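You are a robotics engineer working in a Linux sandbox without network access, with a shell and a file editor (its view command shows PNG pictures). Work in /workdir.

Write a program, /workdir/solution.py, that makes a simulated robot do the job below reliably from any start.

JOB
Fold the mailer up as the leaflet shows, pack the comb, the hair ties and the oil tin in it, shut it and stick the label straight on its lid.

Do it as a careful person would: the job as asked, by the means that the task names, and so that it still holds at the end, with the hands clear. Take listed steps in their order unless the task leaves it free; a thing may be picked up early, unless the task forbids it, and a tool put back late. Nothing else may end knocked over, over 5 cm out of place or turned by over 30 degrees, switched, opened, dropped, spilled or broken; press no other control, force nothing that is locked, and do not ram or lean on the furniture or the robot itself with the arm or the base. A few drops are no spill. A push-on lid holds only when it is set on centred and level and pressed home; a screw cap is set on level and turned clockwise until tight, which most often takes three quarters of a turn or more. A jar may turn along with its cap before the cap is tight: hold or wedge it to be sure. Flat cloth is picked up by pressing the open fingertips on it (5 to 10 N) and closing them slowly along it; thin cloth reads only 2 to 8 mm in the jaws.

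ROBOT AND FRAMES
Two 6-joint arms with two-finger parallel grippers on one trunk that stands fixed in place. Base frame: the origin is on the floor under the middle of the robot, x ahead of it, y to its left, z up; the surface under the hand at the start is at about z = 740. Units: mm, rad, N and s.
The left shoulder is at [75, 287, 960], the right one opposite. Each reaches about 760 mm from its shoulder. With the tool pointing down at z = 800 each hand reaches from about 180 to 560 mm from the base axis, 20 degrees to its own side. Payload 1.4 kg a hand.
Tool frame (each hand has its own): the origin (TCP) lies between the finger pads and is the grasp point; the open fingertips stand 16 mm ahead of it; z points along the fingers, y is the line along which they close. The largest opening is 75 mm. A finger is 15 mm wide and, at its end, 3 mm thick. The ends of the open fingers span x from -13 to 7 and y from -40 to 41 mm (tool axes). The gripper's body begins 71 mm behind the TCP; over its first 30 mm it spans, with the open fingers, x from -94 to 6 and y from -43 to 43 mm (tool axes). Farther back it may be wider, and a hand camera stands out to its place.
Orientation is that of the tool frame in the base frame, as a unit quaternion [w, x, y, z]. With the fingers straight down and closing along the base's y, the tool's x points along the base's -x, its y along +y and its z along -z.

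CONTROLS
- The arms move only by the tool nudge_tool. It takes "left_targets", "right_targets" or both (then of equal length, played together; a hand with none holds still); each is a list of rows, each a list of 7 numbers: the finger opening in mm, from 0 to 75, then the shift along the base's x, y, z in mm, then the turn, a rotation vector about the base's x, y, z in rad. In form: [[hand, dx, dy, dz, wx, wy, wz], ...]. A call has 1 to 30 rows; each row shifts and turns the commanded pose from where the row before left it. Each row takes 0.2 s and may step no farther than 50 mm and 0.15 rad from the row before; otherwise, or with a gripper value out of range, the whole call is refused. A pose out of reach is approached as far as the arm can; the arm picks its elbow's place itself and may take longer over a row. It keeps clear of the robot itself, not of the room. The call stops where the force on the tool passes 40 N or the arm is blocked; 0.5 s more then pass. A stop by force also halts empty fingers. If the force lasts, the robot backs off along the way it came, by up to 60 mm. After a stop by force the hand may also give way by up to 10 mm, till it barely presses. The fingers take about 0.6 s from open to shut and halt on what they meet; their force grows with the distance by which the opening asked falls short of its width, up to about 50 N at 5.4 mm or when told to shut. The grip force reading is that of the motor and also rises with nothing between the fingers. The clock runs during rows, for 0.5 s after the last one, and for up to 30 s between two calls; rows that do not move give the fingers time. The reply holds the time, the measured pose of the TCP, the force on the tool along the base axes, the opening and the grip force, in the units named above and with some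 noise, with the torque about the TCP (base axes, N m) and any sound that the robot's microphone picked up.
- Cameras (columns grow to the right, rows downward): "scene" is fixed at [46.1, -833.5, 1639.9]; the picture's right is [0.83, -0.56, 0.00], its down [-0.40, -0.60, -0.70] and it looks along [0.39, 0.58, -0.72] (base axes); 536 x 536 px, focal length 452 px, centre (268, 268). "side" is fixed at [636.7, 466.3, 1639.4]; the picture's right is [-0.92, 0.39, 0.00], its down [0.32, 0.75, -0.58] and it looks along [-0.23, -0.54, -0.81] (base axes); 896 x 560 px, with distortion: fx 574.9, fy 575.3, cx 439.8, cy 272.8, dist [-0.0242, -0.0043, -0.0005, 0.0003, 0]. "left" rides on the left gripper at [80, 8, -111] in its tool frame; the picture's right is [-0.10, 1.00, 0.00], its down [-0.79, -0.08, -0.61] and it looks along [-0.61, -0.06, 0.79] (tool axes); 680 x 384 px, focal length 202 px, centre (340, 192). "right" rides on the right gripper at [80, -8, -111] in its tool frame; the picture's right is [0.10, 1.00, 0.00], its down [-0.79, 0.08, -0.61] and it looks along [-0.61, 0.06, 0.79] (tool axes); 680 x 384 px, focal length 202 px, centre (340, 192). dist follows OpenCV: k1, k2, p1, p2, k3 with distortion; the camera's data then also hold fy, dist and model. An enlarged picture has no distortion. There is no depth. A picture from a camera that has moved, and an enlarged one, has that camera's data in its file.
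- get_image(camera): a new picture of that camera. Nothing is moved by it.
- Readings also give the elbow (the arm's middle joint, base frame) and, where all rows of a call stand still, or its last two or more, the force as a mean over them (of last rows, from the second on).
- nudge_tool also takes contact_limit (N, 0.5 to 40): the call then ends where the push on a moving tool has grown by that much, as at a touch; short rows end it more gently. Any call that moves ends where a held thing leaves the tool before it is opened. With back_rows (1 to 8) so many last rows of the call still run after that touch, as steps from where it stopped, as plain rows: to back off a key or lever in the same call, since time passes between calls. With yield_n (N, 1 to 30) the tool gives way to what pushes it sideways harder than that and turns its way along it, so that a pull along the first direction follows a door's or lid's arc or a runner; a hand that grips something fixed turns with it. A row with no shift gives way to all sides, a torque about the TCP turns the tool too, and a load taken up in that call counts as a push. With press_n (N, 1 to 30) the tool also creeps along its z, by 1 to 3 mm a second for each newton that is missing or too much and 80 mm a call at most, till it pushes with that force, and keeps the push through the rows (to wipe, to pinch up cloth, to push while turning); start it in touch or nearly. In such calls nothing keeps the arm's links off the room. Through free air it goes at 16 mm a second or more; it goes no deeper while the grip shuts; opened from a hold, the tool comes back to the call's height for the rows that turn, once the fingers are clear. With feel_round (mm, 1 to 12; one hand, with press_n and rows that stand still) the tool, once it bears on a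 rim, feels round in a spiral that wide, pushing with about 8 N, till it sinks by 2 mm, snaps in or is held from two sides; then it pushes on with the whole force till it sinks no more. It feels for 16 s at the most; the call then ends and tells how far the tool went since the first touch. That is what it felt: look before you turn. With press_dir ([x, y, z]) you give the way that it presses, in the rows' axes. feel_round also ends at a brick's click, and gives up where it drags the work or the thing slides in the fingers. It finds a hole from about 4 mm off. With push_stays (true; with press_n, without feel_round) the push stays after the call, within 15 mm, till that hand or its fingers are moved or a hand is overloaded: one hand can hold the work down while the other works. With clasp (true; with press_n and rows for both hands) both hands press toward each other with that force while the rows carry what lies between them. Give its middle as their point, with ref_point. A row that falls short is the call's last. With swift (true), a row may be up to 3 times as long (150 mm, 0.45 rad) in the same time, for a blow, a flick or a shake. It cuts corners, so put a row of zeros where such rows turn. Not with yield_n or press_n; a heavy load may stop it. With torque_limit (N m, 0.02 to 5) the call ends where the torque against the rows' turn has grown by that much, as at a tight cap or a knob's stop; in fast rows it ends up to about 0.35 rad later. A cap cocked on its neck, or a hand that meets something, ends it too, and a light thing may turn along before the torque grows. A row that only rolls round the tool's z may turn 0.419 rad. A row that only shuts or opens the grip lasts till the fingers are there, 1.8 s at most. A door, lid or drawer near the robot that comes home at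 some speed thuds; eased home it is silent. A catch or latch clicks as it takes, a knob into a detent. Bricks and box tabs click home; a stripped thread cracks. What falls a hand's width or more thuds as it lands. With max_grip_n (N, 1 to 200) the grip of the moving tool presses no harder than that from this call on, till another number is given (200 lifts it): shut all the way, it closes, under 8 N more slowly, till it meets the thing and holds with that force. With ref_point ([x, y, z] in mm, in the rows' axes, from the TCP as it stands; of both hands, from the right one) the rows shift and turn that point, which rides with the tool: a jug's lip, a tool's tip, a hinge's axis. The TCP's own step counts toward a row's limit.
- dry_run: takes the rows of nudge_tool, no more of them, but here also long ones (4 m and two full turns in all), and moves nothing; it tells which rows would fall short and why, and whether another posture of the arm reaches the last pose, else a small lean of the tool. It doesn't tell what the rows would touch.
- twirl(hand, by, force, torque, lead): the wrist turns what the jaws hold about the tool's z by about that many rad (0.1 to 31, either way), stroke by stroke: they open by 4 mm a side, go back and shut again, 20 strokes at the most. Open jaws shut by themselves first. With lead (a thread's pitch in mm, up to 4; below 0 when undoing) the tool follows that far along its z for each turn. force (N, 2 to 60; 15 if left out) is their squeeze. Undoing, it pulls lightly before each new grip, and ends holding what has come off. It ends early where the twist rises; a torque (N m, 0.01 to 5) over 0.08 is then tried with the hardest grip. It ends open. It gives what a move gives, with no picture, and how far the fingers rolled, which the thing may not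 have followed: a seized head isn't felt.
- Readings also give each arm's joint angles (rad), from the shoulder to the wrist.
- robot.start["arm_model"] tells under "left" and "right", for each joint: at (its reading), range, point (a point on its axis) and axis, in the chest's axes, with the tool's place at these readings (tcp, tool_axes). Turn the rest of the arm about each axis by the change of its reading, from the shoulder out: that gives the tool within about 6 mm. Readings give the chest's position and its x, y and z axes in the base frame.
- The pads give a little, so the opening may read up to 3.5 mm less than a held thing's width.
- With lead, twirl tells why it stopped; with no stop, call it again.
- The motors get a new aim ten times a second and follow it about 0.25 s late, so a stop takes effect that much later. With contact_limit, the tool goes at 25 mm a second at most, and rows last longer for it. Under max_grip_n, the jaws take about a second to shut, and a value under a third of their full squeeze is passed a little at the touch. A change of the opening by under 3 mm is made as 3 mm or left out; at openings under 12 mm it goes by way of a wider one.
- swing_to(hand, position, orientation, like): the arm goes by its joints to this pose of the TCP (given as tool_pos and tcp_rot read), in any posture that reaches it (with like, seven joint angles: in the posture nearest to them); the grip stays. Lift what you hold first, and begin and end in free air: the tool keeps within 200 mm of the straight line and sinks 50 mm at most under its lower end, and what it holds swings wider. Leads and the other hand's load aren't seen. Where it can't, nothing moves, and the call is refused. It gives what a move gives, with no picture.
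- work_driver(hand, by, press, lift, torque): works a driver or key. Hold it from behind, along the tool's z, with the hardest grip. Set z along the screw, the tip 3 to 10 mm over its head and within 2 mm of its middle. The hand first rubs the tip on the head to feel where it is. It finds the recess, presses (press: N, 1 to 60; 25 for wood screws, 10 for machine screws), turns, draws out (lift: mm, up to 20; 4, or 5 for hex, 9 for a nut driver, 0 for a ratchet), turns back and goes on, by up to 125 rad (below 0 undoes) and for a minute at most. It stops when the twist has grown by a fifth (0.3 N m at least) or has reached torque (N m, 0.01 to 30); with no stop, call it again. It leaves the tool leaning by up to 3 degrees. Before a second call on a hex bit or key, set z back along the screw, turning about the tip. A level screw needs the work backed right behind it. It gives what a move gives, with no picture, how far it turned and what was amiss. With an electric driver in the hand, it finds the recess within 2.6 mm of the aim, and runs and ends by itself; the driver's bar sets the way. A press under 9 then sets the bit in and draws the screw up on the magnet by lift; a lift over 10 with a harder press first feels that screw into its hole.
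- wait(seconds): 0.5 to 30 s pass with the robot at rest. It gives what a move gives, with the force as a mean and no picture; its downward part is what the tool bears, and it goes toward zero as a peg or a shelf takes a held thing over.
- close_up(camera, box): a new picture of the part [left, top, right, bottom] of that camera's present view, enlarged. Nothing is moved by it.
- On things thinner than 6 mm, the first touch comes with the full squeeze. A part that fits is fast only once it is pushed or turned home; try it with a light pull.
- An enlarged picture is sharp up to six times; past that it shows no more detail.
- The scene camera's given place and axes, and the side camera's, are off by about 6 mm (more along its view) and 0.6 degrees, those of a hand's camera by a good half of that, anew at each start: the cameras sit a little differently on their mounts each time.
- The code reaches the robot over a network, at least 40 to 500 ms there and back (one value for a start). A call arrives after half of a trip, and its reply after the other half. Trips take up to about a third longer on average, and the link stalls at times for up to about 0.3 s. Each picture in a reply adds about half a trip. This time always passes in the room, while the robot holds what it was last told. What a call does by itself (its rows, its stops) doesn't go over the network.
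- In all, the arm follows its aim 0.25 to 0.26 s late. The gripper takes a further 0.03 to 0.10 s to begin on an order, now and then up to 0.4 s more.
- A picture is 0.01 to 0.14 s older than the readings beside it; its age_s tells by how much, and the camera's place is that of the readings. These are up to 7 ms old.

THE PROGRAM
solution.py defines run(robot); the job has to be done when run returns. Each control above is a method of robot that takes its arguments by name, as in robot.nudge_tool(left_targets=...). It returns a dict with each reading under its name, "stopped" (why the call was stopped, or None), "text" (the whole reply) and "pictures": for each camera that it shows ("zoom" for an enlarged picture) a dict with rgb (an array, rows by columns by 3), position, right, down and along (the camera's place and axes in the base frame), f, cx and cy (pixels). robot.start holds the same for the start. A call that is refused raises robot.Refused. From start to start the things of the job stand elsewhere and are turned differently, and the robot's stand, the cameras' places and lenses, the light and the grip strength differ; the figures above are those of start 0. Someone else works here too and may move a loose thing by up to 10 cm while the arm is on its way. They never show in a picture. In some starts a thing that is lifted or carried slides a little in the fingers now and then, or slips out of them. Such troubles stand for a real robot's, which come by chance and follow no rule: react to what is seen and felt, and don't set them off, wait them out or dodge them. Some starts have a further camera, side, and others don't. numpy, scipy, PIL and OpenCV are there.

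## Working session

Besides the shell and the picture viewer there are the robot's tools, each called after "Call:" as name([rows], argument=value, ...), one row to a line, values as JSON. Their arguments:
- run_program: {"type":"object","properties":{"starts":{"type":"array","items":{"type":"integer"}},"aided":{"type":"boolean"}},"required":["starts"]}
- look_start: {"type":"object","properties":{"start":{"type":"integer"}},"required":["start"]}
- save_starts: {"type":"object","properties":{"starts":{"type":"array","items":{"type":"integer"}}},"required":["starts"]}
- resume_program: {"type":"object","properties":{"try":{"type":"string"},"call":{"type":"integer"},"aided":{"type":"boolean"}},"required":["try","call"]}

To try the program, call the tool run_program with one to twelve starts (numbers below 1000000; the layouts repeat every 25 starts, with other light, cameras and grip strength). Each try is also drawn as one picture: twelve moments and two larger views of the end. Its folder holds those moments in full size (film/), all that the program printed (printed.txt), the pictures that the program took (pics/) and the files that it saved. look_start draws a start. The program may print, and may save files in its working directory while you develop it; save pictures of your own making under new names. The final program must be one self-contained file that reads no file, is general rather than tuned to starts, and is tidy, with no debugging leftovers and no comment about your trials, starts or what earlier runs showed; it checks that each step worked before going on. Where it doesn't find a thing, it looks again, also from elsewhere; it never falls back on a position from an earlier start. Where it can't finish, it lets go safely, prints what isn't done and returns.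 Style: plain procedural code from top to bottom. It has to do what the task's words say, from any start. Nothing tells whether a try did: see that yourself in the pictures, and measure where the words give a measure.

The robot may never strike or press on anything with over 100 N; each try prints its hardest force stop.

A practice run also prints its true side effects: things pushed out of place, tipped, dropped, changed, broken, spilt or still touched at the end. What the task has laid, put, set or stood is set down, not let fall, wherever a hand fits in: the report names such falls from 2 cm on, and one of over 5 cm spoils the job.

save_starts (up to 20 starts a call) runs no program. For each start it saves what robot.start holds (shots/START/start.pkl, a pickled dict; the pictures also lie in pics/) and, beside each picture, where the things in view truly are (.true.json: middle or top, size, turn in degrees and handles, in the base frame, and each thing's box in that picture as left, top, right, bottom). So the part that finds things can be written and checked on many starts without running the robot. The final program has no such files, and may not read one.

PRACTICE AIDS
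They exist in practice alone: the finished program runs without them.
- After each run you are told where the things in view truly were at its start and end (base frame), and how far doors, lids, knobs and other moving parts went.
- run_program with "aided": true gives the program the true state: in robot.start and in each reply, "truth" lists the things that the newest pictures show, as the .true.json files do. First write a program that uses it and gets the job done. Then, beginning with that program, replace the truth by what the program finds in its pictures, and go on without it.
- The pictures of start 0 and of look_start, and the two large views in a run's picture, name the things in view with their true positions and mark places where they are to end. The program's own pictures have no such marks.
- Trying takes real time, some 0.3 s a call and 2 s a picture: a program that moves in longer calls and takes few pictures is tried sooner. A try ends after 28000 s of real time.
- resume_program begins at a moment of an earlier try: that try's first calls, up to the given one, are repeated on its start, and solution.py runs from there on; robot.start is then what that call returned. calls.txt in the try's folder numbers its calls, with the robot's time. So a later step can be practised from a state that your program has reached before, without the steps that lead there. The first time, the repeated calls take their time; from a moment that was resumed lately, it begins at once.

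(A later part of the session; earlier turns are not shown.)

```bash
cd /workdir && cat dev/j2.py dev/j3.py
```

```text
CREASE=0.021
def against(B,name,bends,p,angle,z,x,rest=0):
    """The waypoint that holds a panel at this angle against its crease, with the fingertips on its outer face at p."""
    _,at,out,outline=PANELS[name]; F=panel_frame(name,{**bends,name:angle}); length=np.ptp(outline@A(out[1],-out[0]))
    force=CREASE*length*np.clip(angle-rest,0,0.4*angle+8.4)/((A(p)-at)@out)
    return hand(B,pt(F,(*p,-2.5)),z,x,push=F[:3,2]*force)
def along(plan,angle):
    """A plan's other columns, at this value of its first."""
    plan=A(plan); return [np.interp(angle,plan[:,0],column) for column in plan.T[1:]]
def anchor(h,p,z,x,w,force):
    """Pins the blank to the table with one hand."""
    swing(**{h:hand(S['B'],(*p,83),z,x,w)}); g=hand(look(),(*p,3),z,x,w)
    move(15,0,**{h:shifted(g,(0,0,7))}); move(3,1,**{h:[g,dict(g,push=A(0,0,-force))]}); rep('anchor',h)
def lever_front():
    """One finger bears on the blank, the other takes the front wall's edge by friction, and the hand rolls about the first."""
    h='left'; light=dict(max_grip_n=13)
    def at(roll,w=75,push=12): return hand(S['B'],(0,-57-(75-max(w,60))/2,3),lean(-90,roll),toward(180),w,(0,1,0),(0,0,-push))
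    swing(2,left=shifted(at(-5.5),(0,0,60))); look(); g=at(-5.5,75,0)
    move(12,2,left=[shifted(g,(0,0,40)),shifted(g,(0,0,11))]); trim(h); move(3,0,left=[g,at(-5.5),at(-4.5)])
    move(3,4,light,left=[dict(at(-4.5),w=w) for w in range(72,44,-3)]); rep('shut',h)
    move(1,1,light,left=dict(at(1,width(h)),w=0)); rep('slow',h)
    if width(h)>40: move(5,1,light,left=dict(at(46,width(h)),w=0))
    if width(h)>40: hold(7)
    rep('rolled',h); w=min(75,width(h)+8); grip(h,w,200,0)
    move(8,0,left=[way(mix(aim(h),g['G'],0.15,g['pivot']),w,pivot=g['pivot']),shifted(g,(0,0,70),w=75)])
def push_front(rest):
    """Gets a fingertip under the lifted front wall and pushes it upright."""
    anchor('left',(50,40),lean(-50,30),toward(180),0,18); B=look(); low=np.clip(48*np.sin(np.radians(rest))-2,8,20); edge=-59-65*np.cos(np.radians(rest))
    def free(y,z,x=78): return hand(B,(x,y,z),lean(85,30),toward(-5))
    def push(a,rest=rest): return against(B,'front',{},(78,-116),a,lean(85,30+a/9),toward(-5),rest)
    swing(right=free(edge-13,70)); move(10,1,right=[free(edge-13,low),free(edge+1,low)]); rep('under','right')
    move(6,1,right=[push(a) for a in np.linspace(rest+6,102,8)]); rep('pushed','right'); hold(4)
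    move(10,0,right=[push(a,60) for a in (80,60,45)]+[free(-125,35),free(-125,100,85)]); lift_off('left'); withdraw('right')
def overbend_front(rest,top):
    """Pinches the front wall and bends it well over, so that it springs back upright."""
    h='left'; B1,B2=bench(340,70,-42),bench(365,50,-55); rest+=4
    def pinch(B,a,w=0,r=40,down=0): return dict(hand(B@panel_frame('front',{'front':a}),(25,-59-r,1.5),(0,1,0),(-1,0,0),w),push=A(0,0,-down))
    swing(2,left=pinch(S['B'],rest,50,105)); B=look(); move(10,2,left=[pinch(B,rest,50,90),pinch(B,rest,50)]); rep('round',h)
    if grip(h,0,200,3)>1.2:
        move(8,1,left=[pinch(between(B,B1,1.6*t),a,down=max(0,a-90)/12) for t in np.linspace(.2,1,5) for a in [rest+t*(135-rest)]]); rep('135',h)
        move(5,2,left=pinch(B1,top,down=9)); rep('top',h); hold(8); rep('held',h); say('hand angle',np.degrees(np.arccos((B1[:3,:3].T@here(h)[:3,2])[1])))
        move(8,2,left=[pinch(B1,135,down=3),pinch(B1,115,down=1),pinch(B1,92),pinch(B2,90)]); S['B']=B=B2; rest=90
    grip(h,40,200,1); move(15,0,left=pinch(B,rest,40,110)); rep('off',h)
def raise_front():
    """Stands the front wall up."""
    angle,top=0,152
    for _ in range(9):
        if angle<15: slide(bench(375,50,-50)); withdraw('right'); lever_front(); angle=bend('front',18,10,'right')
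        elif angle<42: push_front(angle); angle=bend('front',48,14,'right')
        elif angle<85 and top<158: overbend_front(angle,top); angle=bend('front',80,12,'right'); top+=3*(angle>75)
        else: break
    insist(angle>82,'the front wall will not stand')
def on_wall(F,w=0,down=0,up=0):
    """The grip on the front wall, near the end that is away from the work."""
    return shifted(hand(F@T(None,(0,-59,0))@T(Rx(2)),(-58,0,42),lean(0,22),toward(180),w),(0,0,up),push=A(0,0,-down))
def take_wall(h):
    """Takes hold of the mailer by its front wall."""
    for _ in range(4):
        swing(2,**{h:on_wall(mirror(S['B'],-SIDE[h]),44,up=60)}); F=mirror(look(),-SIDE[h])
        move(12,2,**{h:[on_wall(F,44,up=45),on_wall(F,44)]})
        if 1.2<grip(h,0,200,2)<6: return rep('wall',h)
        leave_wall(h); look(free=(h,),reach=15)
    raise RuntimeError('the front wall cannot be gripped')
def leave_wall(h):
    move(8,0,**{h:way(aim(h))}); grip(h,36,200,1); move(15,0,**{h:way(aim(h)@T(None,(0,0,-50)))})
def drag(h,B1,down=0):
    """Draws the mailer by its front wall to a place, and holds it down there."""
    B=S['B']; move(12,2,**{h:[on_wall(mirror(between(B,B1,t),-SIDE[h]),up=1) for t in (0.25,0.5,0.75,1)]}); S['B']=B1
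    if down: move(8,2,**{h:on_wall(mirror(B1,-SIDE[h]),down=down)})
    rep('dragged',h)
def bring(h,B1,down=0):
    """Takes the front wall in this hand and draws the mailer to a place."""
    withdraw(OTHER[h]); take_wall(h); drag(h,B1,down)
def tipped(F,angle,edge): return F@T(None,(-edge,0,0))@T(Ry(-angle))@T(None,(edge,0,0))
def pull_back(rest):
    """Tips the blank so that the lid's left wing comes off the table, and pulls the back wall up by that wing."""
    h='left'; bring('right',bench(354,55,-52)); F=mirror(look(free=('left',)),-1); U=tipped(F,8,150); held=mirror(bench(354,55,-52),-1)
    def pinch(wall,wing,twist,w=0,out=0): return hand(F@panel_frame(('wing',1),{'back':wall,('wing',1):wing}),(120+out,193,1.5),Rz(twist)@A(-1,0,0),Rz(twist)@A(0,-1,0),w)
    def pull(wall,wing,twist,rest=0):
        g=pinch(wall,wing,twist); M=F@panel_frame('back',{'back':wall})
        return dict(g,push=M[:3,2]*np.clip((wall-rest)*0.06,0,2.6),pivot=pt(np.linalg.inv(g['G'])@M,(120,124,1.5)))
    move(8,1,right=on_wall(tipped(held,8,150))); rep('tipped','right')
    g=hand(U@panel_frame('back',{'back':rest}),(122,193,4),lean(180,73),toward(-90),40); away=F[:3,0]
    swing(left=shifted(g,away*50+(0,0,60))); move(12,2,left=[shifted(g,away*45+(0,0,8)),g]); rep('round',h)
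    if not 1.2<grip(h,0,15,3)<6:
        grip(h,40,200,1); move(12,1,left=shifted(g,away*55+(0,0,10))); move(8,1,right=on_wall(held)); return leave_wall('right')
    move(8,1,right=on_wall(held),left=pinch(max(8,rest),22,0)); rep('down',h); leave_wall('right')
    S['bends'].update({'back':max(8,rest),('wing',-1):22}); anchor('right',(-58,20),lean(152,36),toward(-5),0,22); F=mirror(look(),-1)
    move(8,1,left=[pull(*k) for k in ((30,16,0),(45,10,7),(60,5,15),(75,0,22),(92,-2,28)) if k[0]>rest]); hold(6); rep('raised',h)
    move(8,1,left=[pull(70,2,20,50),pull(50,6,10,50)]); grip(h,30,200,1); move(10,1,left=pinch(50,6,10,30,60)); rep('let go',h)
    lift_off('right',by=90); S['bends']['wing',-1]=9
BEHIND=((45,-47,66,.45),(60,-48,64,.3),(75,-50,60,.1),(90,-50,55,0),(110,-45,45,0),(130,-45,35,0),(150,-45,25,0))
def overbend_back(sink):
    """Pins the blank, gets a fingertip behind the back wall and presses that well over, until the tip has sunk so far."""
    h='left'; anchor('right',(199,-8),lean(0,0),toward(-90),58,25); B=look()
    def free(p,az,tilt,dip=0): return hand(B,p,lean(az,tilt),toward(az-90)-(0,0,dip))
    def push(a,rest=44,down=0):
        az,tilt,dip=along(BEHIND,a); g=against(B,'back',{},(20,116),a,lean(az,tilt),toward(az-90)-(0,0,dip),rest)
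        return dict(g,push=g['push']-A(0,0,down+np.interp(a,(60,90,120),(0,1.2,0))))
    swing(left=free((-190,150,60),-10,65))
    move(10,1,left=[free((-170,140,24),-10,62),free((-110,130,24),-25,62,.2),free((-50,118,28),-38,65,.45),free((20,104,32),-47,66,.45)]); rep('under',h)
    move(6,1,left=[push(a,down=max(0,a-110)/12) for a in (*range(50,140,10),139)]); rep('pushed',h)
    move(6,2,left=push(143,down=12)); rep('press',h); level=pt(here(h),TIP)[2]
    for down in np.arange(14,22,0.7):
        move(6,2,left=push(143,down=down))
        if level-pt(here(h),TIP)[2]>sink: break
    rep('press %d'%down,h); move(6,1,left=push(148,down=5)); hold(12); rep('held',h)
    move(10,1,left=[push(a,88) for a in (135,120,100,85,70)]); move(15,0,left=free((-150,140,60),-25,60)); rise(120,30,h); lift_off('right'); rep('done',h)
def raise_back():
    """Stands the back wall up, with the lid on it."""
    angle,sink=0,5.3
    for _ in range(6):
        if angle<35: pull_back(angle); angle=bend('back',35,15,'right')
        elif angle<80:
            if offset(S['B'],bench(354,55,-52))[0]>25: bring('right',bench(354,55,-52)); leave_wall('right')
            overbend_back(sink); angle=bend('back',78,14,'right'); sink+=1
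        else: break
    insist(angle>76,'the back wall will not stand'); look({(end+' ear',s):(-10,6) for end in ('front','back') for s in (1,-1)})
EARS={('back','right'):((358,150,-105),42,22,((-22,192,64,-60),(5,192,64,-63),(25,190,63,-70),(45,187,62,-70),(65,180,62,-60),(85,170,62,-45),(105,160,56,-30),(125,150,50,-30),(145,140,50,-42))),
      ('back','left'):((375,-70,-75),42,22,((-22,190,62,-48),(5,190,62,-48),(25,182,57,-48),(45,172,52,-46),(65,162,50,-45),(85,160,50,-32),(105,160,50,-30),(125,150,50,-30),(145,150,55,-30)))}
FRONT_EAR=40,34,((-30,160,40,-15),(10,162,42,-13),(45,170,45,-7),(80,180,45,0),(115,185,45,4),(150,190,42,7))
EARS['front','right'],EARS['front','left']=((362,135,-90),*FRONT_EAR),((375,-65,-88),*FRONT_EAR)
def slant(az,tilt,roll):
    """Pointing direction and camera side: at no roll the camera hangs under the hand."""
    z=lean(az,tilt); return z,rot(z*np.radians(roll))@lean(az,tilt-90)
def sweep_ear(h,end,top):
    """Pushes an ear round with a fingertip, well past square, while the other hand holds the mailer."""
    _,r,u,plan=EARS[end,h]; F=mirror(S['B'],SIDE[h]); back=end=='back'; walls={'front':88,'back':np.clip(S['bends']['back'],82,88)}
    def tip(a,rest=0,out=0,up=0):
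        g=against(F,(end+' ear',1),walls,(95+r+out,(59+u)*(1 if back else -1)),a,*slant(*along(plan,a)),rest)
        return shifted(g,(0,0,up*back),push=g['push'])
    first=min(plan[0][0],S['bends'][end+' ear',SIDE[h]]-12)
    swing(**{h:tip(first-6,out=28)}); move(12,1,**{h:tip(first)}); rep('at',h)
    move(7,1,**{h:[tip(a,up=np.interp(a,(-10,40,90,130),(0,6,4,-3))) for a in np.linspace(10,top,12)]}); hold(7); rep('held',h)
    move(7,1,**{h:[tip(a,88,up=up) for a,up in ((130,-8),(110,-13),(92,-13))]})
    move(10,0,**{h:[tip(72,88,up=-8),shifted(tip(72,88),F[:3,0]*25+(0,0,10))]}); rep('off',h)
def fold_ears(h):
    """Folds in the two ears on this hand's side; the other hand is left holding the front wall."""
    withdraw(h); take_wall(OTHER[h])
    for end in ('back','front'):
        name=end+' ear',SIDE[h]; drag(OTHER[h],bench(*EARS[end,h][0]),14); look(free=(h,))
        for top in (142,147,152):
            sweep_ear(h,end,top); S['bends'][name]=88; withdraw(h)
            if bend(name,70,28,h)>80: break
        insist(S['bends'][name]>75,f'the {h} {end} ear will not stay in')
def clear_wing(h):
    """Pushes a wing that leans forward back in line with the lid."""
    F=mirror(S['B'],SIDE[h])
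    def tip(y,x=135): return hand(F,(x,y,138),lean(125,55),toward(-60))
    swing(**{h:tip(20,150)}); move(8,2,**{h:[tip(45),tip(76)]}); hold(5); move(8,1,**{h:[tip(45),tip(30,160)]}); S['bends']['wing',SIDE[h]]=0
CURL=((8,8,50,12),(20,25,50,12),(35,45,42,12),(50,60,25,25),(65,70,5,60),(78,85,0,75),(86,105,0,75),(88,122,0,66))
def side_bends(s,outer,top,inner): return {('outer',s):outer,('top',s):top,('inner',s):inner}
def curl_side(h):
    """Tips the mailer, gets a finger under the side's far end and rolls it up and over the ears."""
    o=OTHER[h]; F=mirror(S['B'],SIDE[h]); R=Rx(27); held=mirror(bench(*EARS['front',h][0]),SIDE[h])
    def finger(outer,over,tilt,w):
        M=panel_frame(('inner',1),side_bends(1,outer,over/2,over/2))
        return hand(F,pt(M,(218,-26,-2)),R@lean(180,tilt),R@toward(-90),w,(-1,0,1),M[:3,2]*min(2.5,over/50))
    move(8,1,**{o:on_wall(tipped(held,8.5,100))}); rep('tipped',o); g=finger(*CURL[0])
    swing(**{h:shifted(g,F[:3,0]*35+(0,0,40))}); move(12,2,**{h:[shifted(g,F[:3,0]*30),g]}); rep('under',h)
    move(8,1,**{o:on_wall(held,down=12)}); rep('down',h); F=mirror(look({n:(a,5) for n,a in side_bends(SIDE[h],8,1,1).items()}),SIDE[h])
    move(6,1,**{h:[finger(*k) for k in CURL[1:]]}); rep('curled',h); S['bends'].update(side_bends(SIDE[h],88,65,65))
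def lock_side(h,steady):
    """Clamps the rolled side and slides down it, which takes its tabs to their slots.
    With steady, the other hand keeps the back wall upright meanwhile."""
    o=OTHER[h]; R=Rx(24); light=dict(max_grip_n=7); F=mirror(S['B'],SIDE[h])
    def wing(y): return hand(F,(-116,y,135),lean(0,25),toward(-90))
    def clamp(w,z,down=0): return hand(F,(100,-20,z),R@lean(0,0),R@toward(-90),w,(1,0,0),(0,0,-down))
    if steady: leave_wall(o); swing(**{o:wing(125)}); move(8,1,**{o:[wing(70),wing(55)]}); rep('nudged',o)
    F=mirror(look({'back':(88,4)}),SIDE[h]); move(5,1,**{h:clamp(45,48)}); rep('a',h)
    move(3,1,**{h:[clamp(32,44),clamp(24,38),clamp(16,36)]}); grip(h,0,200,3); rep('squeezed',h)
    move(3,3,light,**{h:dict(clamp(10,36),w=4)})
    for z,down in ((34,5),(31,10),(28,13),(24,16),(20,18),(15,20)):
        move(2,1,light,**{h:dict(clamp(10,z,down),w=4)})
        if pt(here(h),TIP)[2]<TABLE+14: break
    rep('slid %d'%down,h); move(3,1,**{h:way(here(h),4)}); S['bends'].update(side_bends(SIDE[h],90,78,102))
    if steady: move(10,0,**{o:wing(110)}); take_wall(o); move(8,1,**{o:dict(way(aim(o)),push=A(0,0,-8))})
    grip(h,14,200,2); grip(h,26,200,2); rep('open',h); rise(75,15,h); rep('up',h)
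def press_side(h,y):
    """Presses on the side's top until its tabs click home."""
    F=mirror(S['B'],SIDE[h])
    def top(z,force=0): return hand(F,(91,y,z),Rx(18)@lean(180,35),toward(-70),push=(0,0,-force))
    move(15,0,**{h:top(95)}); move(8,2,**{h:top(76)}); move(3,2,**{h:[top(70,1),top(68,17)]}); rep('pressed',h); hold(2)
    move(8,1,**{h:[top(70),top(110)]})
def roll_side(h):
    """Rolls one side over its ears and locks it; the other hand holds the front wall when it begins."""
    s=SIDE[h]
    if S['bends'].get(('wing',s),0)>3: clear_wing(h); look()
    curl_side(h); lock_side(h,h=='right'); clicks=S['clicks']
    for y in (-20,-28,5):
        look({('outer',s):(80,14),('top',s):(70,14),('inner',s):(95,12)})
        insist(S['bends']['outer',s]>80,f'the {h} side does not lock'); press_side(h,y)
        if S['clicks']>clicks+1: break
    S['bends'].update(side_bends(s,90,90,90)); leave_wall(OTHER[h]); withdraw(h)
    insist(bend(('outer',s),85,12,h)>82,f'the {h} side does not stay locked')
def fold_sides():
    for h in ('right','left'): fold_ears(h); roll_side(h)
def in_mailer(F):
    x,y,_=pt(np.linalg.inv(S['B']),F[:3,3]); return abs(x)<85 and abs(y)<58
def set_in(name):
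    """Carries the thing in the left hand into the mailer and sets it down. Tells whether it stayed in the hand so long."""
    h='left'; _,(x,y),roll=GOODS[name]; length,breadth,_=SIZES[name]
    def at(y,z,roll,w=None,push=0): return dict(hand(S['B'],(x+2,y,z),Rx(-roll)@lean(0,TILTS[0]),toward(180),push=(0,0,-push)),w=w)
    ARM[h]['load']=[(*(TIP+Ry(TILTS[0])@A(k*(length-breadth)/2,0,0)),breadth/2) for k in (-1,1)]
    swing(2,left=at(-5,110,0)); ARM[h]['load']=[]
    if not holds_thing(name): grip(h,75); return False
    look(); move(12,1,left=[at(-5,80,0),at(y,40,roll)]); move(5,2,left=[at(y,12,roll),at(y,10,roll,push=2)]); rep('set',h)
    grip(h,breadth+7,200,2); move(6,1,left=at(y,32,roll))
    if name=='comb':
        move(8,3,left=at(-26,32,8,0)); move(6,1,left=at(-26,11,8)); move(5,2,left=[at(-16,11,4),at(17,11,-10)]); rep('pushed',h); move(8,0,left=at(5,25,-5))
    move(15,0,left=[at(-5,80,0),at(-5,130,0,75)])
    return True
def pack():
    """Puts the goods into the mailer, side by side."""
    bring('right',station(360,40,-42)); leave_wall('right'); withdraw('right'); look(free=('right',))
    for name,(_,place,_) in GOODS.items():
        for _ in range(4):
            if in_mailer(S['goods'][name]): break
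            if not take_up(name,TILTS[:1]): park(name)
            elif set_in(name): S['goods'][name]=S['B']@T(None,(*place,0)); goods_truth(name)
            else: S['goods'][name]=find(name)
        insist(in_mailer(S['goods'][name]),f'the {name} is not in the mailer')
UP={'front':90,'back':90}
def crease(h,name,p,z,x,top,seconds):
    """Pinches a panel of the upright lid and bends it about its crease. Tells whether it got hold of it."""
    F=mirror(S['B'],SIDE[h]); own=(name[0],SIDE[h]) if name!='flap' else name; rest=S['bends'].get(own,0)
    lid={**UP,'back':S['bends']['back'],'lid':S['bends'].get('lid',0)}
    def pinch(a,w=0,out=0): return hand(F@panel_frame(name,{**lid,name:a}),A(*p,1.5)-unit(z)*out,z,x,w)
    swing(**{h:pinch(rest,44,55)}); move(10,2,**{h:pinch(rest,44)}); got=1.2<grip(h,0,200,2)<6; rep('pinch',h)
    if got:
        lid={**UP,'lid':-1}; move(9,2,**{h:[pinch(a) for a in np.linspace(rest,top,8)[1:]]}); hold(seconds); rep('held',h)
        rest=0.58*top; move(12,1,**{h:[pinch(a) for a in np.linspace(top,rest,4)[1:]]})
    grip(h,30,200,1); move(14,0,**{h:pinch(rest,30,55)}); rep('off',h)
def flatten_wing(h):
    """Sweeps a half-bent wing round with one finger and squeezes it flat on the lid."""
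    F=mirror(S['B'],SIDE[h])
    def finger(a,w,out=0,force=0):
        M=panel_frame(('wing',1),{**UP,'lid':-1,('wing',1):a})
        return hand(F,pt(M,(131,188,-1))+(out,0,0),lean(180,64),toward(0),w,(0,-1,0),M[:3,2]*force)
    first=min(55,S['bends']['wing',SIDE[h]]-3)
    swing(**{h:finger(first,60,45)}); move(10,1,**{h:finger(first,60,8)}); rep('at',h)
    move(6,1,**{h:[finger(a,w,0,force) for a,w,force in ((70,60,1),(90,60,2),(110,58,2.5),(130,50,2.5),(145,38,2))]}); rep('swept',h)
    move(3,3,**{h:finger(162,22,0,1)}); hold(7); rep('flat',h)
    move(8,1,**{h:[finger(150,40),finger(125,54),finger(100,60),finger(85,60,10),finger(85,60,50)]}); rep('off',h)
def fold_wings():
    """Folds both wings of the lid past square, so that they go inside the walls."""
    for h,place in (('left',(365,-60,-85)),('right',(365,70,-90))):
        bring(OTHER[h],bench(*place),14); name='wing',SIDE[h]; angle=bend(name,S['bends'].get(name,0),6,h)
        for _ in range(5):
            if angle<40: crease(h,('wing',1),(125,193),(-.87,-.5,0),(0,-1,0),100,5); angle=bend(name,45,20,h)
            elif angle<92: flatten_wing(h); angle=bend(name,90,16,h)
            else: break
        insist(angle>86,f'the {h} wing will not stay folded'); leave_wall(OTHER[h])
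def on_side(F,z,force=0,out=0): return hand(F,(91+out,-14,z),Rx(35)@lean(180,33),toward(-90),push=(0,0,-force))
def pin():
    """Pins the mailer with the right hand on the top of its right side."""
    swing(2,right=on_side(S['B'],110,0,10)); B=look()
    move(8,2,right=on_side(B,76)); move(3,2,right=[on_side(B,70,1),on_side(B,68,22)]); rep('anchor','right')
def tuck_in():
    """Brings the lid down between the left hand's fingers, with the flap bent under, and presses it home."""
    h='left'; F=mirror(look(),-1)
    def span(lid,flap,b,a,over,off,force,down=0):
        bends={**UP,'lid':lid,'flap':flap}; L,M=panel_frame('lid',bends),panel_frame('flap',bends)
        rear,front=pt(L,(5,238.6-a,-over)),pt(M,(5,238.6+b,-off)); y=unit(rear-front)
        return hand(F,front,np.cross(y,(1,0,0))*.8-(.6,0,0),(1,0,0),min(75,np.linalg.norm(rear-front)),-y,M[:3,2]*force-(0,0,down))
    lid,flap=S['bends'].get('lid',0),S['bends']['flap']+2
    swing(left=shifted(span(lid,flap,38,10,22,8,0),(0,0,40))); move(10,1,left=span(lid,flap,38,10,22,4,0)); rep('at',h)
    for k in ((15,64,38,15,16,0,1.2),(26,80,38,22,12,0,2.8),(34,98,38,28,8,0,4.2),(38,113,38,30,6,0,5)): move(4,2,left=span(max(k[0],lid),max(k[1],flap),*k[2:]))
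    rep('bent',h); hold(4)
    for k in ((52,114,38,30,3,0,4.6),(63,114,38,30,0,0,4.6),(72,112,38,30,-2,0,4.4),(76,102,30,30,0,14,0,1),(82,95,30,30,0,30,0,2)): move(4,2,left=span(*k)); rep('shut %d %d'%k[:2],h)
    move(8,0,right=[on_side(S['B'],70),on_side(S['B'],110,0,30)])
    move(4,2,left=[span(90,90,30,30,0,34,0,3),span(90,90,30,30,0,34,0,12)]); hold(8); rep('home',h); lift_off(h); withdraw(*HANDS)
def shut():
    """Folds the flap and shuts the lid with it inside."""
    for _ in range(3):
        bring('right',station(393,-30,-55)); leave_wall('right'); pin()
        for _ in range(3):
            if bend('flap',S['bends'].get('flap',0),15,'left')>40: break
            crease('left','flap',(55,274),(-.57,-.82,0),(1,-1,0),88,6); S['bends']['flap']=45
        insist(S['bends']['flap']>35,'the flap will not stay folded'); tuck_in()
        look({'lid':(70,20),'flap':(80,15)},HANDS)
        if S['bends']['lid']>86: return
    raise RuntimeError('the lid will not stay shut')
def stick_label(): pass
```

```bash
cd /workdir && cat dev/vis.py dev/cal.py dev/goods.py; cat tools/mk.sh tools/mock.py tools/off.py
```

```text
def cam_T(p): return T(A([p['right'],p['down'],p['along']]).T,p['position'])
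def project(shot,P):
    """Pixels and depths of points."""
    C=shot['C']; d=(P-C[:3,3])@C[:3,:3]
    return shot['centre']+shot['f']*d[...,:2]/np.maximum(d[...,2:],1e-3),d[...,2]
def rays(shot,uv):
    d=(uv-shot['centre'])/shot['f']
    return np.concatenate([d,np.ones_like(d[...,:1])],-1)@shot['C'][:3,:3].T
def on_level(shot,uv,z):
    """Where the rays of these pixels meet the level z."""
    d=rays(shot,uv); o=shot['C'][:3,3]
    return o+d*(z-o[2])/np.minimum(d[...,2:],-1e-3)
def sample(image,uv):
    uv=(uv-0.5).astype('f4')
    return cv2.remap(image,uv[...,0],uv[...,1],cv2.INTER_LINEAR)
def disc(radius): return cv2.getStructuringElement(cv2.MORPH_ELLIPSE,(2*int(radius)+1,)*2)
def develop(p,C,slack,balls=()):
    """Sorts a picture's pixels by hue into card (1), table (-1) and other things.
    Slack is how far the camera may be off, and the balls stand for the arms."""
    rgb=cv2.GaussianBlur(p['rgb'].astype('f4'),(0,0),0.6); red,green,blue=cv2.split(rgb); warm,yellow=red-green,green-blue
    wood=(warm>0.14*red+2)&(yellow>0.65*warm)&(yellow<1.6*warm)&(red<235)
    ratio=float(np.median(yellow[wood]/warm[wood])) if wood.sum()>3000 else 1.
    burnt=np.clip((red-232)/16,0,1); burnt*=cv2.GaussianBlur(burnt,(0,0),4)>0.33
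    warm=np.maximum(warm,0.23*green*burnt)
    pink=0.66*ratio*warm-yellow; tint=np.minimum(pink,warm-0.07*red)/(red+30)
    wood=(pink<0)&(warm>0.08*red)&(yellow<2.2*ratio*warm)
    shot=dict(lens(p,C),rgb=rgb,slack=slack,pink=pink,tint=tint)
    hidden=cv2.morphologyEx(((tint<0)&~wood).astype('u1'),cv2.MORPH_OPEN,disc(2+2.3*p['f']/max(C[2,3]-TABLE,120)))
    arms=covered(shot,balls)
    return dict(shot,arms=arms,clear=1-(cv2.dilate(hidden,disc(3))|arms).astype('f4'),kind=((tint>0)-(wood&(hidden==0)).astype('f4'))*(1-arms))
def lens(p,C): return dict(f=p['f'],centre=A(p['cx'],p['cy']),size=A(p['rgb'].shape[1::-1]),C=C)
def covered(shot,balls):
    """The part of the picture that these balls hide."""
    mask=np.zeros(shot['size'][::-1].astype(int),'u1')
    for *middle,radius in balls:
        uv,depth=project(shot,A(middle))
        if depth>radius+15: cv2.circle(mask,tuple(uv.astype(int)),int(shot['f']*radius/depth),1,-1)
    return mask
def first_hit(frames,eye,P):
    """How far along the rays from the eye to these points, as a share, the nearest card lies."""
    o=np.einsum('ki,kij->kj',eye-frames[:,:3,3],frames[:,:3,:3])[:,None]; d=(P-eye)@frames[:,:3,:3]
    t=(1.5-o[...,2])/(d[...,2]+1e-9)
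    hit=(panel_at(o[...,:2]+t[...,None]*d[...,:2])==np.arange(len(frames))[:,None])&(t>0)
    return np.where(hit,t,np.inf).min(0)
def contour(shot,frames,only=slice(None)):
    """Where the picture should show the card's colour end: points, their panels, pixels and outward directions."""
    eye=shot['C'][:3,3]; panel,cut=RIM_PANEL[only],RIM_CUT[only]; M=frames[panel]
    P=np.einsum('nij,nj->ni',M[:,:3,:2],RIM[only])+M[:,:3,3]+1.5*M[:,:3,2]; out=np.einsum('nij,nj->ni',M[:,:3,:2],RIM_OUT[only])
    far=np.linalg.norm(P-eye,axis=1); view=(P-eye)/far[:,None]; facing=(view*M[:,:3,2]).sum(1)
    face=-np.sign(facing)[:,None]*M[:,:3,2]; along=np.cross(face,out); across=np.cross(along,view)
    across*=(np.sign((across*out).sum(1))/np.linalg.norm(across,axis=1))[:,None]
    P=P+1.5*np.where(cut[:,None],face,across); pixel=far/shot['f']; aside=across*(2*pixel+1.5)[:,None]
    band=cut&(-3*(face*across).sum(1)>1.5*pixel)&(first_hit(frames,eye,P-3*face+out)>1-1/far)
    inside,beyond=np.isfinite(first_hit(frames,eye,P-aside)),np.isfinite(first_hit(frames,eye,P+aside-3*face*band[:,None]))
    shown=first_hit(frames,eye,P+out*band[:,None])>1-3/far
    near,back=shown&inside&(band|~beyond),shown&band&beyond
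    P=np.vstack([P[near],(P-3*face)[back]]); across=np.vstack([across[near],-across[back]]); along=np.vstack([along[near],along[back]])
    uv,depth=project(shot,P); normal=(project(shot,P+along)[0]-uv)[:,::-1]*(1,-1)
    normal*=(np.sign(((project(shot,P+across)[0]-uv)*normal).sum(1))/(np.linalg.norm(normal,axis=1)+1e-9))[:,None]
    use=(depth>30)&(uv>4).all(1)&(uv<shot['size']-4).all(1)
    return P[use],np.r_[panel[near],panel[back]][use],uv[use],normal[use]
def edge_match(shot,uv,normal,width):
    """How well the card's colour ends within so many pixels of these places, from -1 to 1."""
    inner,outer=uv-normal*width,uv+normal*width; kind=shot['kind']
    return np.minimum(sample(kind,inner),-sample(kind,outer)*0.7+0.3*sample(shot['clear'],outer))
def find_edges(shot,uv,normal,reach):
    """How far out along the normals the card's colour ends, and whether it does so within reach."""
    s=np.arange(-reach-4,reach+4.1,0.5); line=uv[:,None]+normal[:,None]*s[:,None]; side=normal[:,None,::-1]*(1,-1)
    tint,pink=(sum(sample(shot[k],line+side*j) for j in (-1.5,0,1.5))/3 for k in ('tint','pink'))
    inner=np.minimum(tint[:,:-16],tint[:,3:-13]); drop=1-np.minimum(tint[:,10:-6],tint[:,12:-4])/np.maximum(inner,1e-3)
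    slope=tint[:,:-2]-tint[:,2:]; steepest=(slope[:,7:-7]>=slope[:,6:-8])&(slope[:,7:-7]>slope[:,8:-6])
    drop=np.where((inner>0.006)&(drop>0.62)&steepest&(sample(shot['clear'],line[:,8:-8])>0.5),np.minimum(drop,1.2),0)
    k=(drop/(1+(s[8:-8]/reach)**2)).argmax(1); i=np.arange(len(k))[:,None]; j=k[:,None]+np.arange(3,13)
    fall=np.maximum(pink[i,j]-pink[i,j+1],0)**2; sharp=fall.sum(1)>(0.014*sample(shot['rgb'],uv[None])[0,:,0])**2
    return (fall*(s[j]+0.25)).sum(1)/(fall.sum(1)+1e-9),(drop.max(1)>0)&sharp
def nudged(B,x,y,yaw): return T(Rz(yaw)@B[:3,:3],B[:3,3]+(x,y,0))
def search_place(shots,B,bends,reach,turn):
    """The best place for the mailer on a grid so many mm and degrees round B."""
    step=max(4,reach/9); frames=panel_frames(B,bends); seen=[contour(shot,frames) for shot in shots]; best=-np.inf,B
    xy=np.mgrid[-reach:reach+1:step,-reach:reach+1:step].reshape(2,-1).T; shift=np.c_[xy,0*xy[:,0]]
    for yaw in np.linspace(-turn,turn,2*int(turn*2/step)+3):
        score=-4*(np.linalg.norm(xy,axis=1)/reach)**2-4*(yaw/turn)**2
        for shot,(P,_,_,normal) in zip(shots,seen):
            if len(P)<4: continue
            uv,depth=project(shot,((P[::2]-B[:3,3])@Rz(yaw).T+B[:3,3])+shift[:,None])
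            score=score+edge_match(shot,uv,normal[::2],(0.8*step*shot['f']/np.maximum(depth,30))[...,None]).sum(1)
        if score.max()>best[0]: best=score.max(),nudged(B,*xy[score.argmax()],yaw)
    return best[1]
def agreement(shots,B,bends,name):
    """Edge points of this panel and those beyond it that the pictures bear out, less those that they gainsay."""
    frames=panel_frames(B,bends); moved=A([hangs_on(n,name) for n in NAMES])[RIM_PANEL]>0; score=0
    for shot in shots:
        _,_,uv,normal=contour(shot,frames,moved)
        if not len(uv): continue
        off,found=find_edges(shot,uv,normal,5)
        score+=(found/(1+(off/4)**2)).sum()-0.35*(~found*sample(shot['clear'],uv[None])[0]).sum()
    return score
def search_bend(shots,B,bends,name,spread):
    step={'back':1.2,'lid':1.8}.get(name,4); turns=np.arange(-int(2.5*spread/step),int(2.5*spread/step)+1)*step; now=bends.get(name,0)
    return now+max(turns,key=lambda turn:agreement(shots,B,{**bends,name:now+turn},name)-(turn/spread)**2)
def refine(shots,B,bends,spread,prior,reaches=(8,5,3,3)):
    """Fits the mailer's place, its bends and the cameras to the edges. Prior holds what was expected of place and bends."""
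    names=list(spread); count=3+len(names); moved=A([[hangs_on(n,m) for m in names] for n in NAMES]).reshape(len(NAMES),-1)
    sigma=np.r_[spread_of(prior),list(spread.values()),np.ravel([[*np.repeat(shot['slack'],3),0.4] for shot in shots])]
    x=np.zeros(len(sigma)); x[3:count]=[bends.get(n,0)-prior['bends'].get(n,0) for n in names]; shots=[dict(shot) for shot in shots]; bends=dict(bends)
    x[:3]=*(B[:2,3]-prior['B'][:2,3]),heading(prior['B'][:3,:3].T@B[:3,0]); degree=np.pi/180
    for reach in reaches:
        frames=panel_frames(B,bends); rows=[np.zeros((0,len(x)))]; offs=[[]]; panels=[[]]; shown=0
        creases=[(pt(frames[NAMES.index(n)],(*PANELS[n][1],1.5)),frames[NAMES.index(n)][:3,:2]@(A(PANELS[n][2])[::-1]*(1,-1))) for n in names]
        for i,shot in enumerate(shots):
            P,panel,uv,normal=contour(shot,frames)
            if not len(P): continue
            off,found=find_edges(shot,uv,normal,reach); shown+=(found|(sample(shot['clear'],uv[None])[0]>0.5)).sum()
            P,panel,uv,normal,off=P[found],panel[found],uv[found],normal[found],off[found]; C=shot['C']
            g=np.c_[normal*shot['f'],-(normal*(uv-shot['centre'])).sum(1)]@C[:3,:3].T/project(shot,P)[1][:,None]
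            D=np.zeros((len(P),len(x))); D[:,:2]=g[:,:2]; D[:,2]=np.cross(P-B[:3,3],g)[:,2]*degree
            for k,(o,axis) in enumerate(creases): D[:,3+k]=np.cross(P-o,g)@axis*degree*moved[panel,k]
            D[:,count+7*i:count+7*i+7]=np.c_[-g,np.cross(g,P-C[:3,3])*degree,np.ones(len(P))]
            rows.append(D); offs.append(off-x[count+7*i+6]); panels.append(panel)
        D,off=np.vstack(rows),np.concatenate(offs); dx=np.zeros(len(x))
        for width in (reach,reach/2,reach/4,reach/4):
            weight=0.5/(1+((off-D@dx)/width)**2)**2; H=(D.T*weight)@D+np.diag(sigma**-2)
            dx=np.linalg.solve(H,D.T@(weight*off)-x/sigma**2)
        x+=dx; B=nudged(B,*dx[:3]); bends.update({n:bends.get(n,0)+d for n,d in zip(names,dx[3:])})
        for shot,d in zip(shots,dx[count:].reshape(-1,7)): shot['C']=T(rot(d[3:6]*degree)@shot['C'][:3,:3],shot['C'][:3,3]+d[:3])
    good=np.abs(off-D@dx)<1.3; cover=np.linalg.inv(H); doubt=np.sqrt(np.diag(cover))
    return dict(B=B,bends=bends,shots=shots,cover=cover,doubt=dict(zip(names,doubt[3:])),blur=np.hypot(np.hypot(*doubt[:2]),1.7*doubt[2]),count=good.sum(),share=good.sum()/max(shown,1),panels=np.concatenate(panels)[good])
def spread_of(prior): return prior['reach'],prior['reach'],prior['reach']/2
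def heading(v): return np.degrees(np.arctan2(v[1],v[0]))
def top_view(shots,key,z,step=4):
    """What the pictures show on the level z, summed on a grid over the table; and the grid's points."""
    grid=np.dstack(np.meshgrid(np.arange(-100,1100,step),np.arange(-700,800,step),z)); total=0
    for shot in shots:
        uv,depth=project(shot,grid); total=total+sample(shot[key],uv)*(depth>30)
    return total.astype('f4'),grid
def search_blank(shots):
    """Where the flat blank lies, anywhere on the table."""
    view,grid=top_view(shots,'kind',TABLE+3); view=np.clip(view,-1,1); best=-np.inf,None
    patch=np.dstack(np.mgrid[-280:281:4,-280:281:4][::-1])
    for yaw in range(0,360,4):
        inside=(panel_at(patch@Rz(yaw)[:2,:2]+(0,70))>=0).astype('u1')
        _,score,_,(col,row)=cv2.minMaxLoc(cv2.matchTemplate(view,2*inside.astype('f4')-cv2.dilate(inside,disc(6)),cv2.TM_CCORR))
        if score>best[0]: best=score,T(Rz(yaw),(*grid[row+70,col+70,:2],TABLE))@T(None,(0,-70,0))
    return best[1]
def locate(shots,prior,spread):
    """Finds the mailer near where it is expected. Spread tells by how many degrees the named panels may be off."""
    B=search_place(shots,prior['B'],prior['bends'],max(2*prior['reach'],12),max(prior['reach']*0.6,4)); bends=dict(prior['bends'])
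    spread={**{n:3. if abs(bends.get(n,0))>2 else 1. for n in NAMES[1:]},**spread}
    for name in NAMES[1:]:
        if spread[name]>3 or name=='back' and bends.get(name,0)>20: bends[name]=search_bend(shots,B,bends,name,spread[name])
    return refine(shots,B,bends,spread,prior)
def seen_q(h,p):
    """The joint angles at which a hand's picture was taken."""
    a=ARM[h]
    return ik(a,cam_T(p)@np.linalg.inv(a['cam']),a['q'],0,-0.1)[0]-PLAY*a['lead']
def sight_blank(shot,B):
    """The camera's pose over the flat blank and that pose's covariance, or None."""
    found=search_place([shot],B,{},45,8); shot=dict(shot,C=B@np.linalg.inv(found)@shot['C'])
    fit=refine([shot],B,{},{},dict(B=B,bends={},reach=1e-3),(14,9,5,3,3))
    say('sight',fit['count'],round(fit['share'],2)) #dbg
    if fit['count']>50 and fit['share']>0.6: return fit['shots'][0]['C'],fit['cover'][3:9,3:9]
def calibrate(views,B):
    """Fits the arms' errors to their cameras' views of the blank. Gives the blank's place."""
    prior=np.r_[[2.5]*6,5,5,5,.7,.7,.7,3,3,3,.35,.35,.35]; play=np.diag([.5,.5,.5,.15,.15,.15])**2
    weights=[np.linalg.cholesky(np.linalg.inv(cover+play)).T for _,_,_,cover in views]
    def misses(x):
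        shift=nudged(B,*x[:3])@np.linalg.inv(B); cal=dict(left=x[3:21],right=x[21:]); out=[x[:3]/20,x[3:]/np.r_[prior,prior]]
        for (h,q,C,_),W in zip(views,weights):
            a,b=true_fk(h,q,cal[h])@mount(h,cal[h]),shift@C
            out.append(W@np.r_[a[:3,3]-b[:3,3],np.degrees(rvec(a[:3,:3]@b[:3,:3].T))])
        return np.concatenate(out)
    fit=least_squares(misses,np.r_[0,0,0,ARM['left']['cal'],ARM['right']['cal']],loss='soft_l1',f_scale=2,x_scale=np.r_[5,5,1,prior,prior],ftol=1e-4); x=fit.x
    ARM['left']['cal'],ARM['right']['cal']=x[3:21],x[21:]
    say('cal',x[:3],x[3:21],x[21:],np.sqrt((fit.fun[39:].reshape(-1,6)**2).mean(1))) #dbg
    S['calcov']=np.linalg.inv(fit.jac.T@fit.jac) #dbg
    return nudged(B,*x[:3])
SIZES={'comb':(125,40,16),'hair ties':(75,48,16),'oil tin':(52,52,18),'label':(80,60,75)}
def colour_masks(shot,name):
    """The pixels that have this thing's colour, by looser and stricter measures."""
    red,green,blue=cv2.split(shot['rgb']); table=shot['kind']<0
    if name=='comb': return [(2*green-red-blue>level*(green+30))&(red>0.9*green) for level in (0.14,0.21,0.28)]
    if name=='hair ties': return [green-red>level*(green+30) for level in (0.08,0.2)]
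    pale=(blue>0.62*red)&(green>0.89*red); dull=np.median(blue[table]) if table.any() else 80
    return [pale&(blue>min(level*dull,top)) for level,top in ((1.4,150),(1.8,185),(2.3,215),(2.9,240))]
def blobs(shot,name):
    """Patches of this thing's colour: how badly each fits its size, and its frame on the table."""
    length,breadth,height=SIZES[name]; boxy=name in ('comb','hair ties'); z=TABLE+(height/2 if boxy else height); found=[]
    outlines=[]
    for mask in colour_masks(shot,name):
        mask=cv2.morphologyEx(mask.astype('u1'),cv2.MORPH_CLOSE,disc(1))
        cv2.fillPoly(mask,cv2.findContours(mask,cv2.RETR_EXTERNAL,cv2.CHAIN_APPROX_SIMPLE)[0],1)
        mask=cv2.morphologyEx(mask,cv2.MORPH_OPEN,disc(0 if boxy else 1+2.5*shot['f']/max(shot['C'][2,3]-z,100)))
        outlines+=cv2.findContours(mask,cv2.RETR_EXTERNAL,cv2.CHAIN_APPROX_NONE)[0]
    for outline in outlines:
        if len(outline)<25: continue
        uv=cv2.convexHull(outline)[:,0]+0.5; hull=on_level(shot,uv,z)[:,:2].astype('f4')
        (x,y),(a,b),yaw=cv2.minAreaRect(hull); F=station(x,y,yaw if a>b else yaw+90); eye=pt(np.linalg.inv(F),shot['C'][:3,3])
        if not (150<x<950 and abs(y)<750) or (uv<2).any() or (uv>shot['size']-2).any(): continue
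        sides=np.abs(eye[:2])/eye[2]*height*boxy; area=(length*breadth+length*sides[1]+breadth*sides[0])*(np.pi/4 if name=='oil tin' else 1)
        misfit=abs(max(a,b)-length-sides[0])+abs(min(a,b)-breadth-sides[1])+25*abs(cv2.contourArea(hull)/area-1)
        found.append((misfit+0.7*np.linalg.norm(eye)/shot['f'],F))
    return found
def spot(shots,name,near=None):
    """The frame of one of the goods or of the label, or None. The label's y points into the feeder."""
    best=14,None
    for shot in shots:
        for misfit,F in blobs(shot,name):
            if name=='label':
                ends=sample(shot['rgb'],project(shot,pt(F,[[(s*x,y,75) for x in (55,70,85) for y in (-20,0,20)] for s in (0.2,1,-1)]))[0])[...,0]
                white,ahead,behind=np.median(ends,1); F=F@T(Rz(-90 if ahead<behind else 90)); misfit+=99*(min(ahead,behind)>0.6*white)
            elif name=='oil tin':
                ring=pt(F,[toward(a)*45+(0,0,9) for a in range(0,360,20)]); misfit+=10*(sample(shot['kind'],project(shot,ring)[0][None])==0).mean()
            if misfit<best[0] and (near is None or offset(near,F)[0]<140): best=misfit,F
    S['misfit']=best[0] #dbg
    return best[1]
cd /workdir; cat dev/kin.py dev/box.py dev/mot.py dev/vis.py dev/cal.py dev/goods.py dev/see.py dev/j1.py dev/j2.py dev/j3.py dev/dbg.py dev/main.py > solution.py; python3 -m py_compile solution.py
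import sys,os; sys.path.insert(0,'/workdir/tools'); os.chdir('/tmp')
from common import *
exec(open('/workdir/solution.py').read())
np.set_printoptions(suppress=True,linewidth=200,precision=0)
VERB=os.environ.get('V'); W={}
PART=['tip']*10+['body']*3+['stalk']*2+['cam']+['motor']*2+['link']*7
def fresh(): W.update(j=(99,),plat=999,arm=999,link=(999,),block=(999,))
def say(*a):
    if VERB or a[0] in('IK short','route','FAILED') or os.environ.get('S') and a[0]=='slide': print('  ',*a)
def play(tracks,rest=2,**k):
    for h,t in tracks.items():
        a=ARM[h]; Q=A([x[0] for x in t]); m=np.degrees(np.minimum(Q-a['lo'],a['hi']-Q)).min(0)
        W['j']=min(W['j'],(round(m.min()),h[0],int(m.argmin())+1)); g=k.get('max_grip_n',200); who=sys._getframe(2).f_code.co_name
        a.update(q=Q[-1],qd=Q[-1],w=t[-1][1],push=t[-1][2],pivot=t[-1][3])
        if who=='take_up' and t[-1][1]==0: S['w']=SIZES[sys._getframe(2).f_locals['name']][1]
        elif t[-1][1]>3 and h=='left': S['w']=0
        S['r'][h+'_width']=max(t[-1][1],50 if g==13 else 2.5,S.get('w',0)*(h=='left')); S['time']+=0.2*(len(t)+rest)/len(tracks)+.7
        ld=a['load']; a['load']=[]; C,r=spheres(h,Q,a['w']); a['load']=ld; o=OTHER[h]; D,s=spheres(o,ARM[o]['q'][None],ARM[o]['w'])
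        W['plat']=min(W['plat'],(distance(C,[PLATFORM])-r).min())
        if len(tracks)==1: W['arm']=min(W['arm'],((np.linalg.norm(C[:,:,None]-D[0],axis=-1)-s).min(-1)-r).min())
        for n,b in [(n,(S['B']@panel_frame(n,S['bends']),(*p[3].min(0),0),(*p[3].max(0),3))) for n,p in PANELS.items()]+[('table',(np.eye(4),(-999,-999,0),(1999,999,740)))]:
            d=(distance(C,[b])-r)[:,10:].min(0); W['link']=min(W['link'],(round(d.min()),h[0],PART[10+d.argmin()],nm(n)))
        for n,b in zip(('feeder','label','leaflet'),S['blocks']):
            d=(distance(C,[b])-r).min(0); W['block']=min(W['block'],(round(d.min()),h[0],PART[d.argmin()],n))
    return True
def rep(tag,h,*a):
    who=sys._getframe(1).f_code.co_name
    if VERB or W['j'][0]<2 or W['plat']<24 or W['arm']<8 or W['block'][0]<10 and 'label' not in who or W['link'][0]<int(os.environ.get('L',-99)):
        print('  %-22s'%(who+':'+tag),h[0],np.degrees(ARM[h]['q']) if VERB else '','j%s plat %d arm %d link %s block %s'%(W['j'],W['plat'],W['arm'],W['link'],W['block']))
    fresh()
GOOD={('front',18):24,('front',48):54,('front',80):88,('back',35):42,('back',78):86,('flap',45):50,('lid',70):91,('flap',80):88}
def look(expected={},free=(),reach=8):
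    for n,(g,_) in expected.items():
        k=n if isinstance(n,str) else n[0]; S['bends'][n]=GOOD.get((k,g),{('back ear',70):88,('front ear',70):88,('wing',45):56,('wing',90):101,('outer',80):90,('outer',85):90}.get((k,g),g))
    S['time']+=1.3; return S['B']
def find(name,near=None,free=()): return near if near is not None else S['goods'][name]
def hold(s): S['time']+=s
def trim(*a,**k): pass
def mark(*a): pass
def goods_truth(*a): pass
_ps=press_side
def press_side(h,y): _ps(h,y); S['clicks']+=2
def init(s):
    class R: start=globals()['start'](s); Refused=KeyError
    S.clear(); setup(R); t=truth(s); P=lambda n:station(*t[n]['centre'][:2],t[n]['yaw']); S['B']=P('mailer'); S['time']=0
    for h in HANDS: q,e=solve(h,REST[h]['G']); ARM[h].update(q=q,qd=q)
    S['goods']={n:P(n) for n in GOODS}; find_feeder(P('label')); fresh()
if __name__=='__main__':
    names=sys.argv[1].split(',')
    for s in map(int,sys.argv[2:]):
        init(s); t0=time.process_time(); print('layout',s)
        try:
            for n in names: eval(n if '(' in n else n+'()')
        except RuntimeError as e: print('  FAILED',e,[f.name for f in traceback.extract_tb(e.__traceback__)][1:])
        if VERB or os.environ.get('S'): print('  cpu %.0f time %.0f'%(time.process_time()-t0,S['time']),[np.r_[F[:2,3],heading(F[:3,0])] for F in S['goods'].values()])
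import sys; sys.path.insert(0,'/workdir/tools')
from common import *
exec(open('/workdir/solution.py').read())
np.set_printoptions(suppress=True,linewidth=200,precision=1)
class R_: start=start(22)
setup(R_)
def say(*a): print(*a)
def draw(shot,B,bends,k=1):
    im=cv2.resize(shot['rgb'][...,::-1].astype('u1'),None,fx=k,fy=k,interpolation=cv2.INTER_CUBIC); im[cv2.resize(shot['clear'],None,fx=k,fy=k)<.5]//=2
    P,panel,uv,n=contour(shot,panel_frames(B,bends))
    if len(P):
        off,ok=find_edges(shot,uv,n,3)
        for u,o,f in zip(uv,off,ok): cv2.circle(im,tuple(((u*k-.5)*16).astype(int)),20,(0,0,255) if not f else (0,255,0) if abs(o)<1.3 else (255,100,0),-1,cv2.LINE_AA,4)
    return im
def mont(ims,cols,w,name='a'):
    ims=[cv2.resize(i,(w,int(w*i.shape[0]/i.shape[1])),interpolation=cv2.INTER_AREA) for i in ims]; rows=[]
    for i in range(0,len(ims),cols):
        r=ims[i:i+cols]; h=max(x.shape[0] for x in r); r=np.hstack([np.pad(x,((0,h-x.shape[0]),(0,0),(0,0))) for x in r]); rows.append(np.pad(r,((0,0),(0,cols*w-r.shape[1]),(0,0))))
    cv2.imwrite(f'/workdir/view/{name}.png',np.vstack(rows))
```

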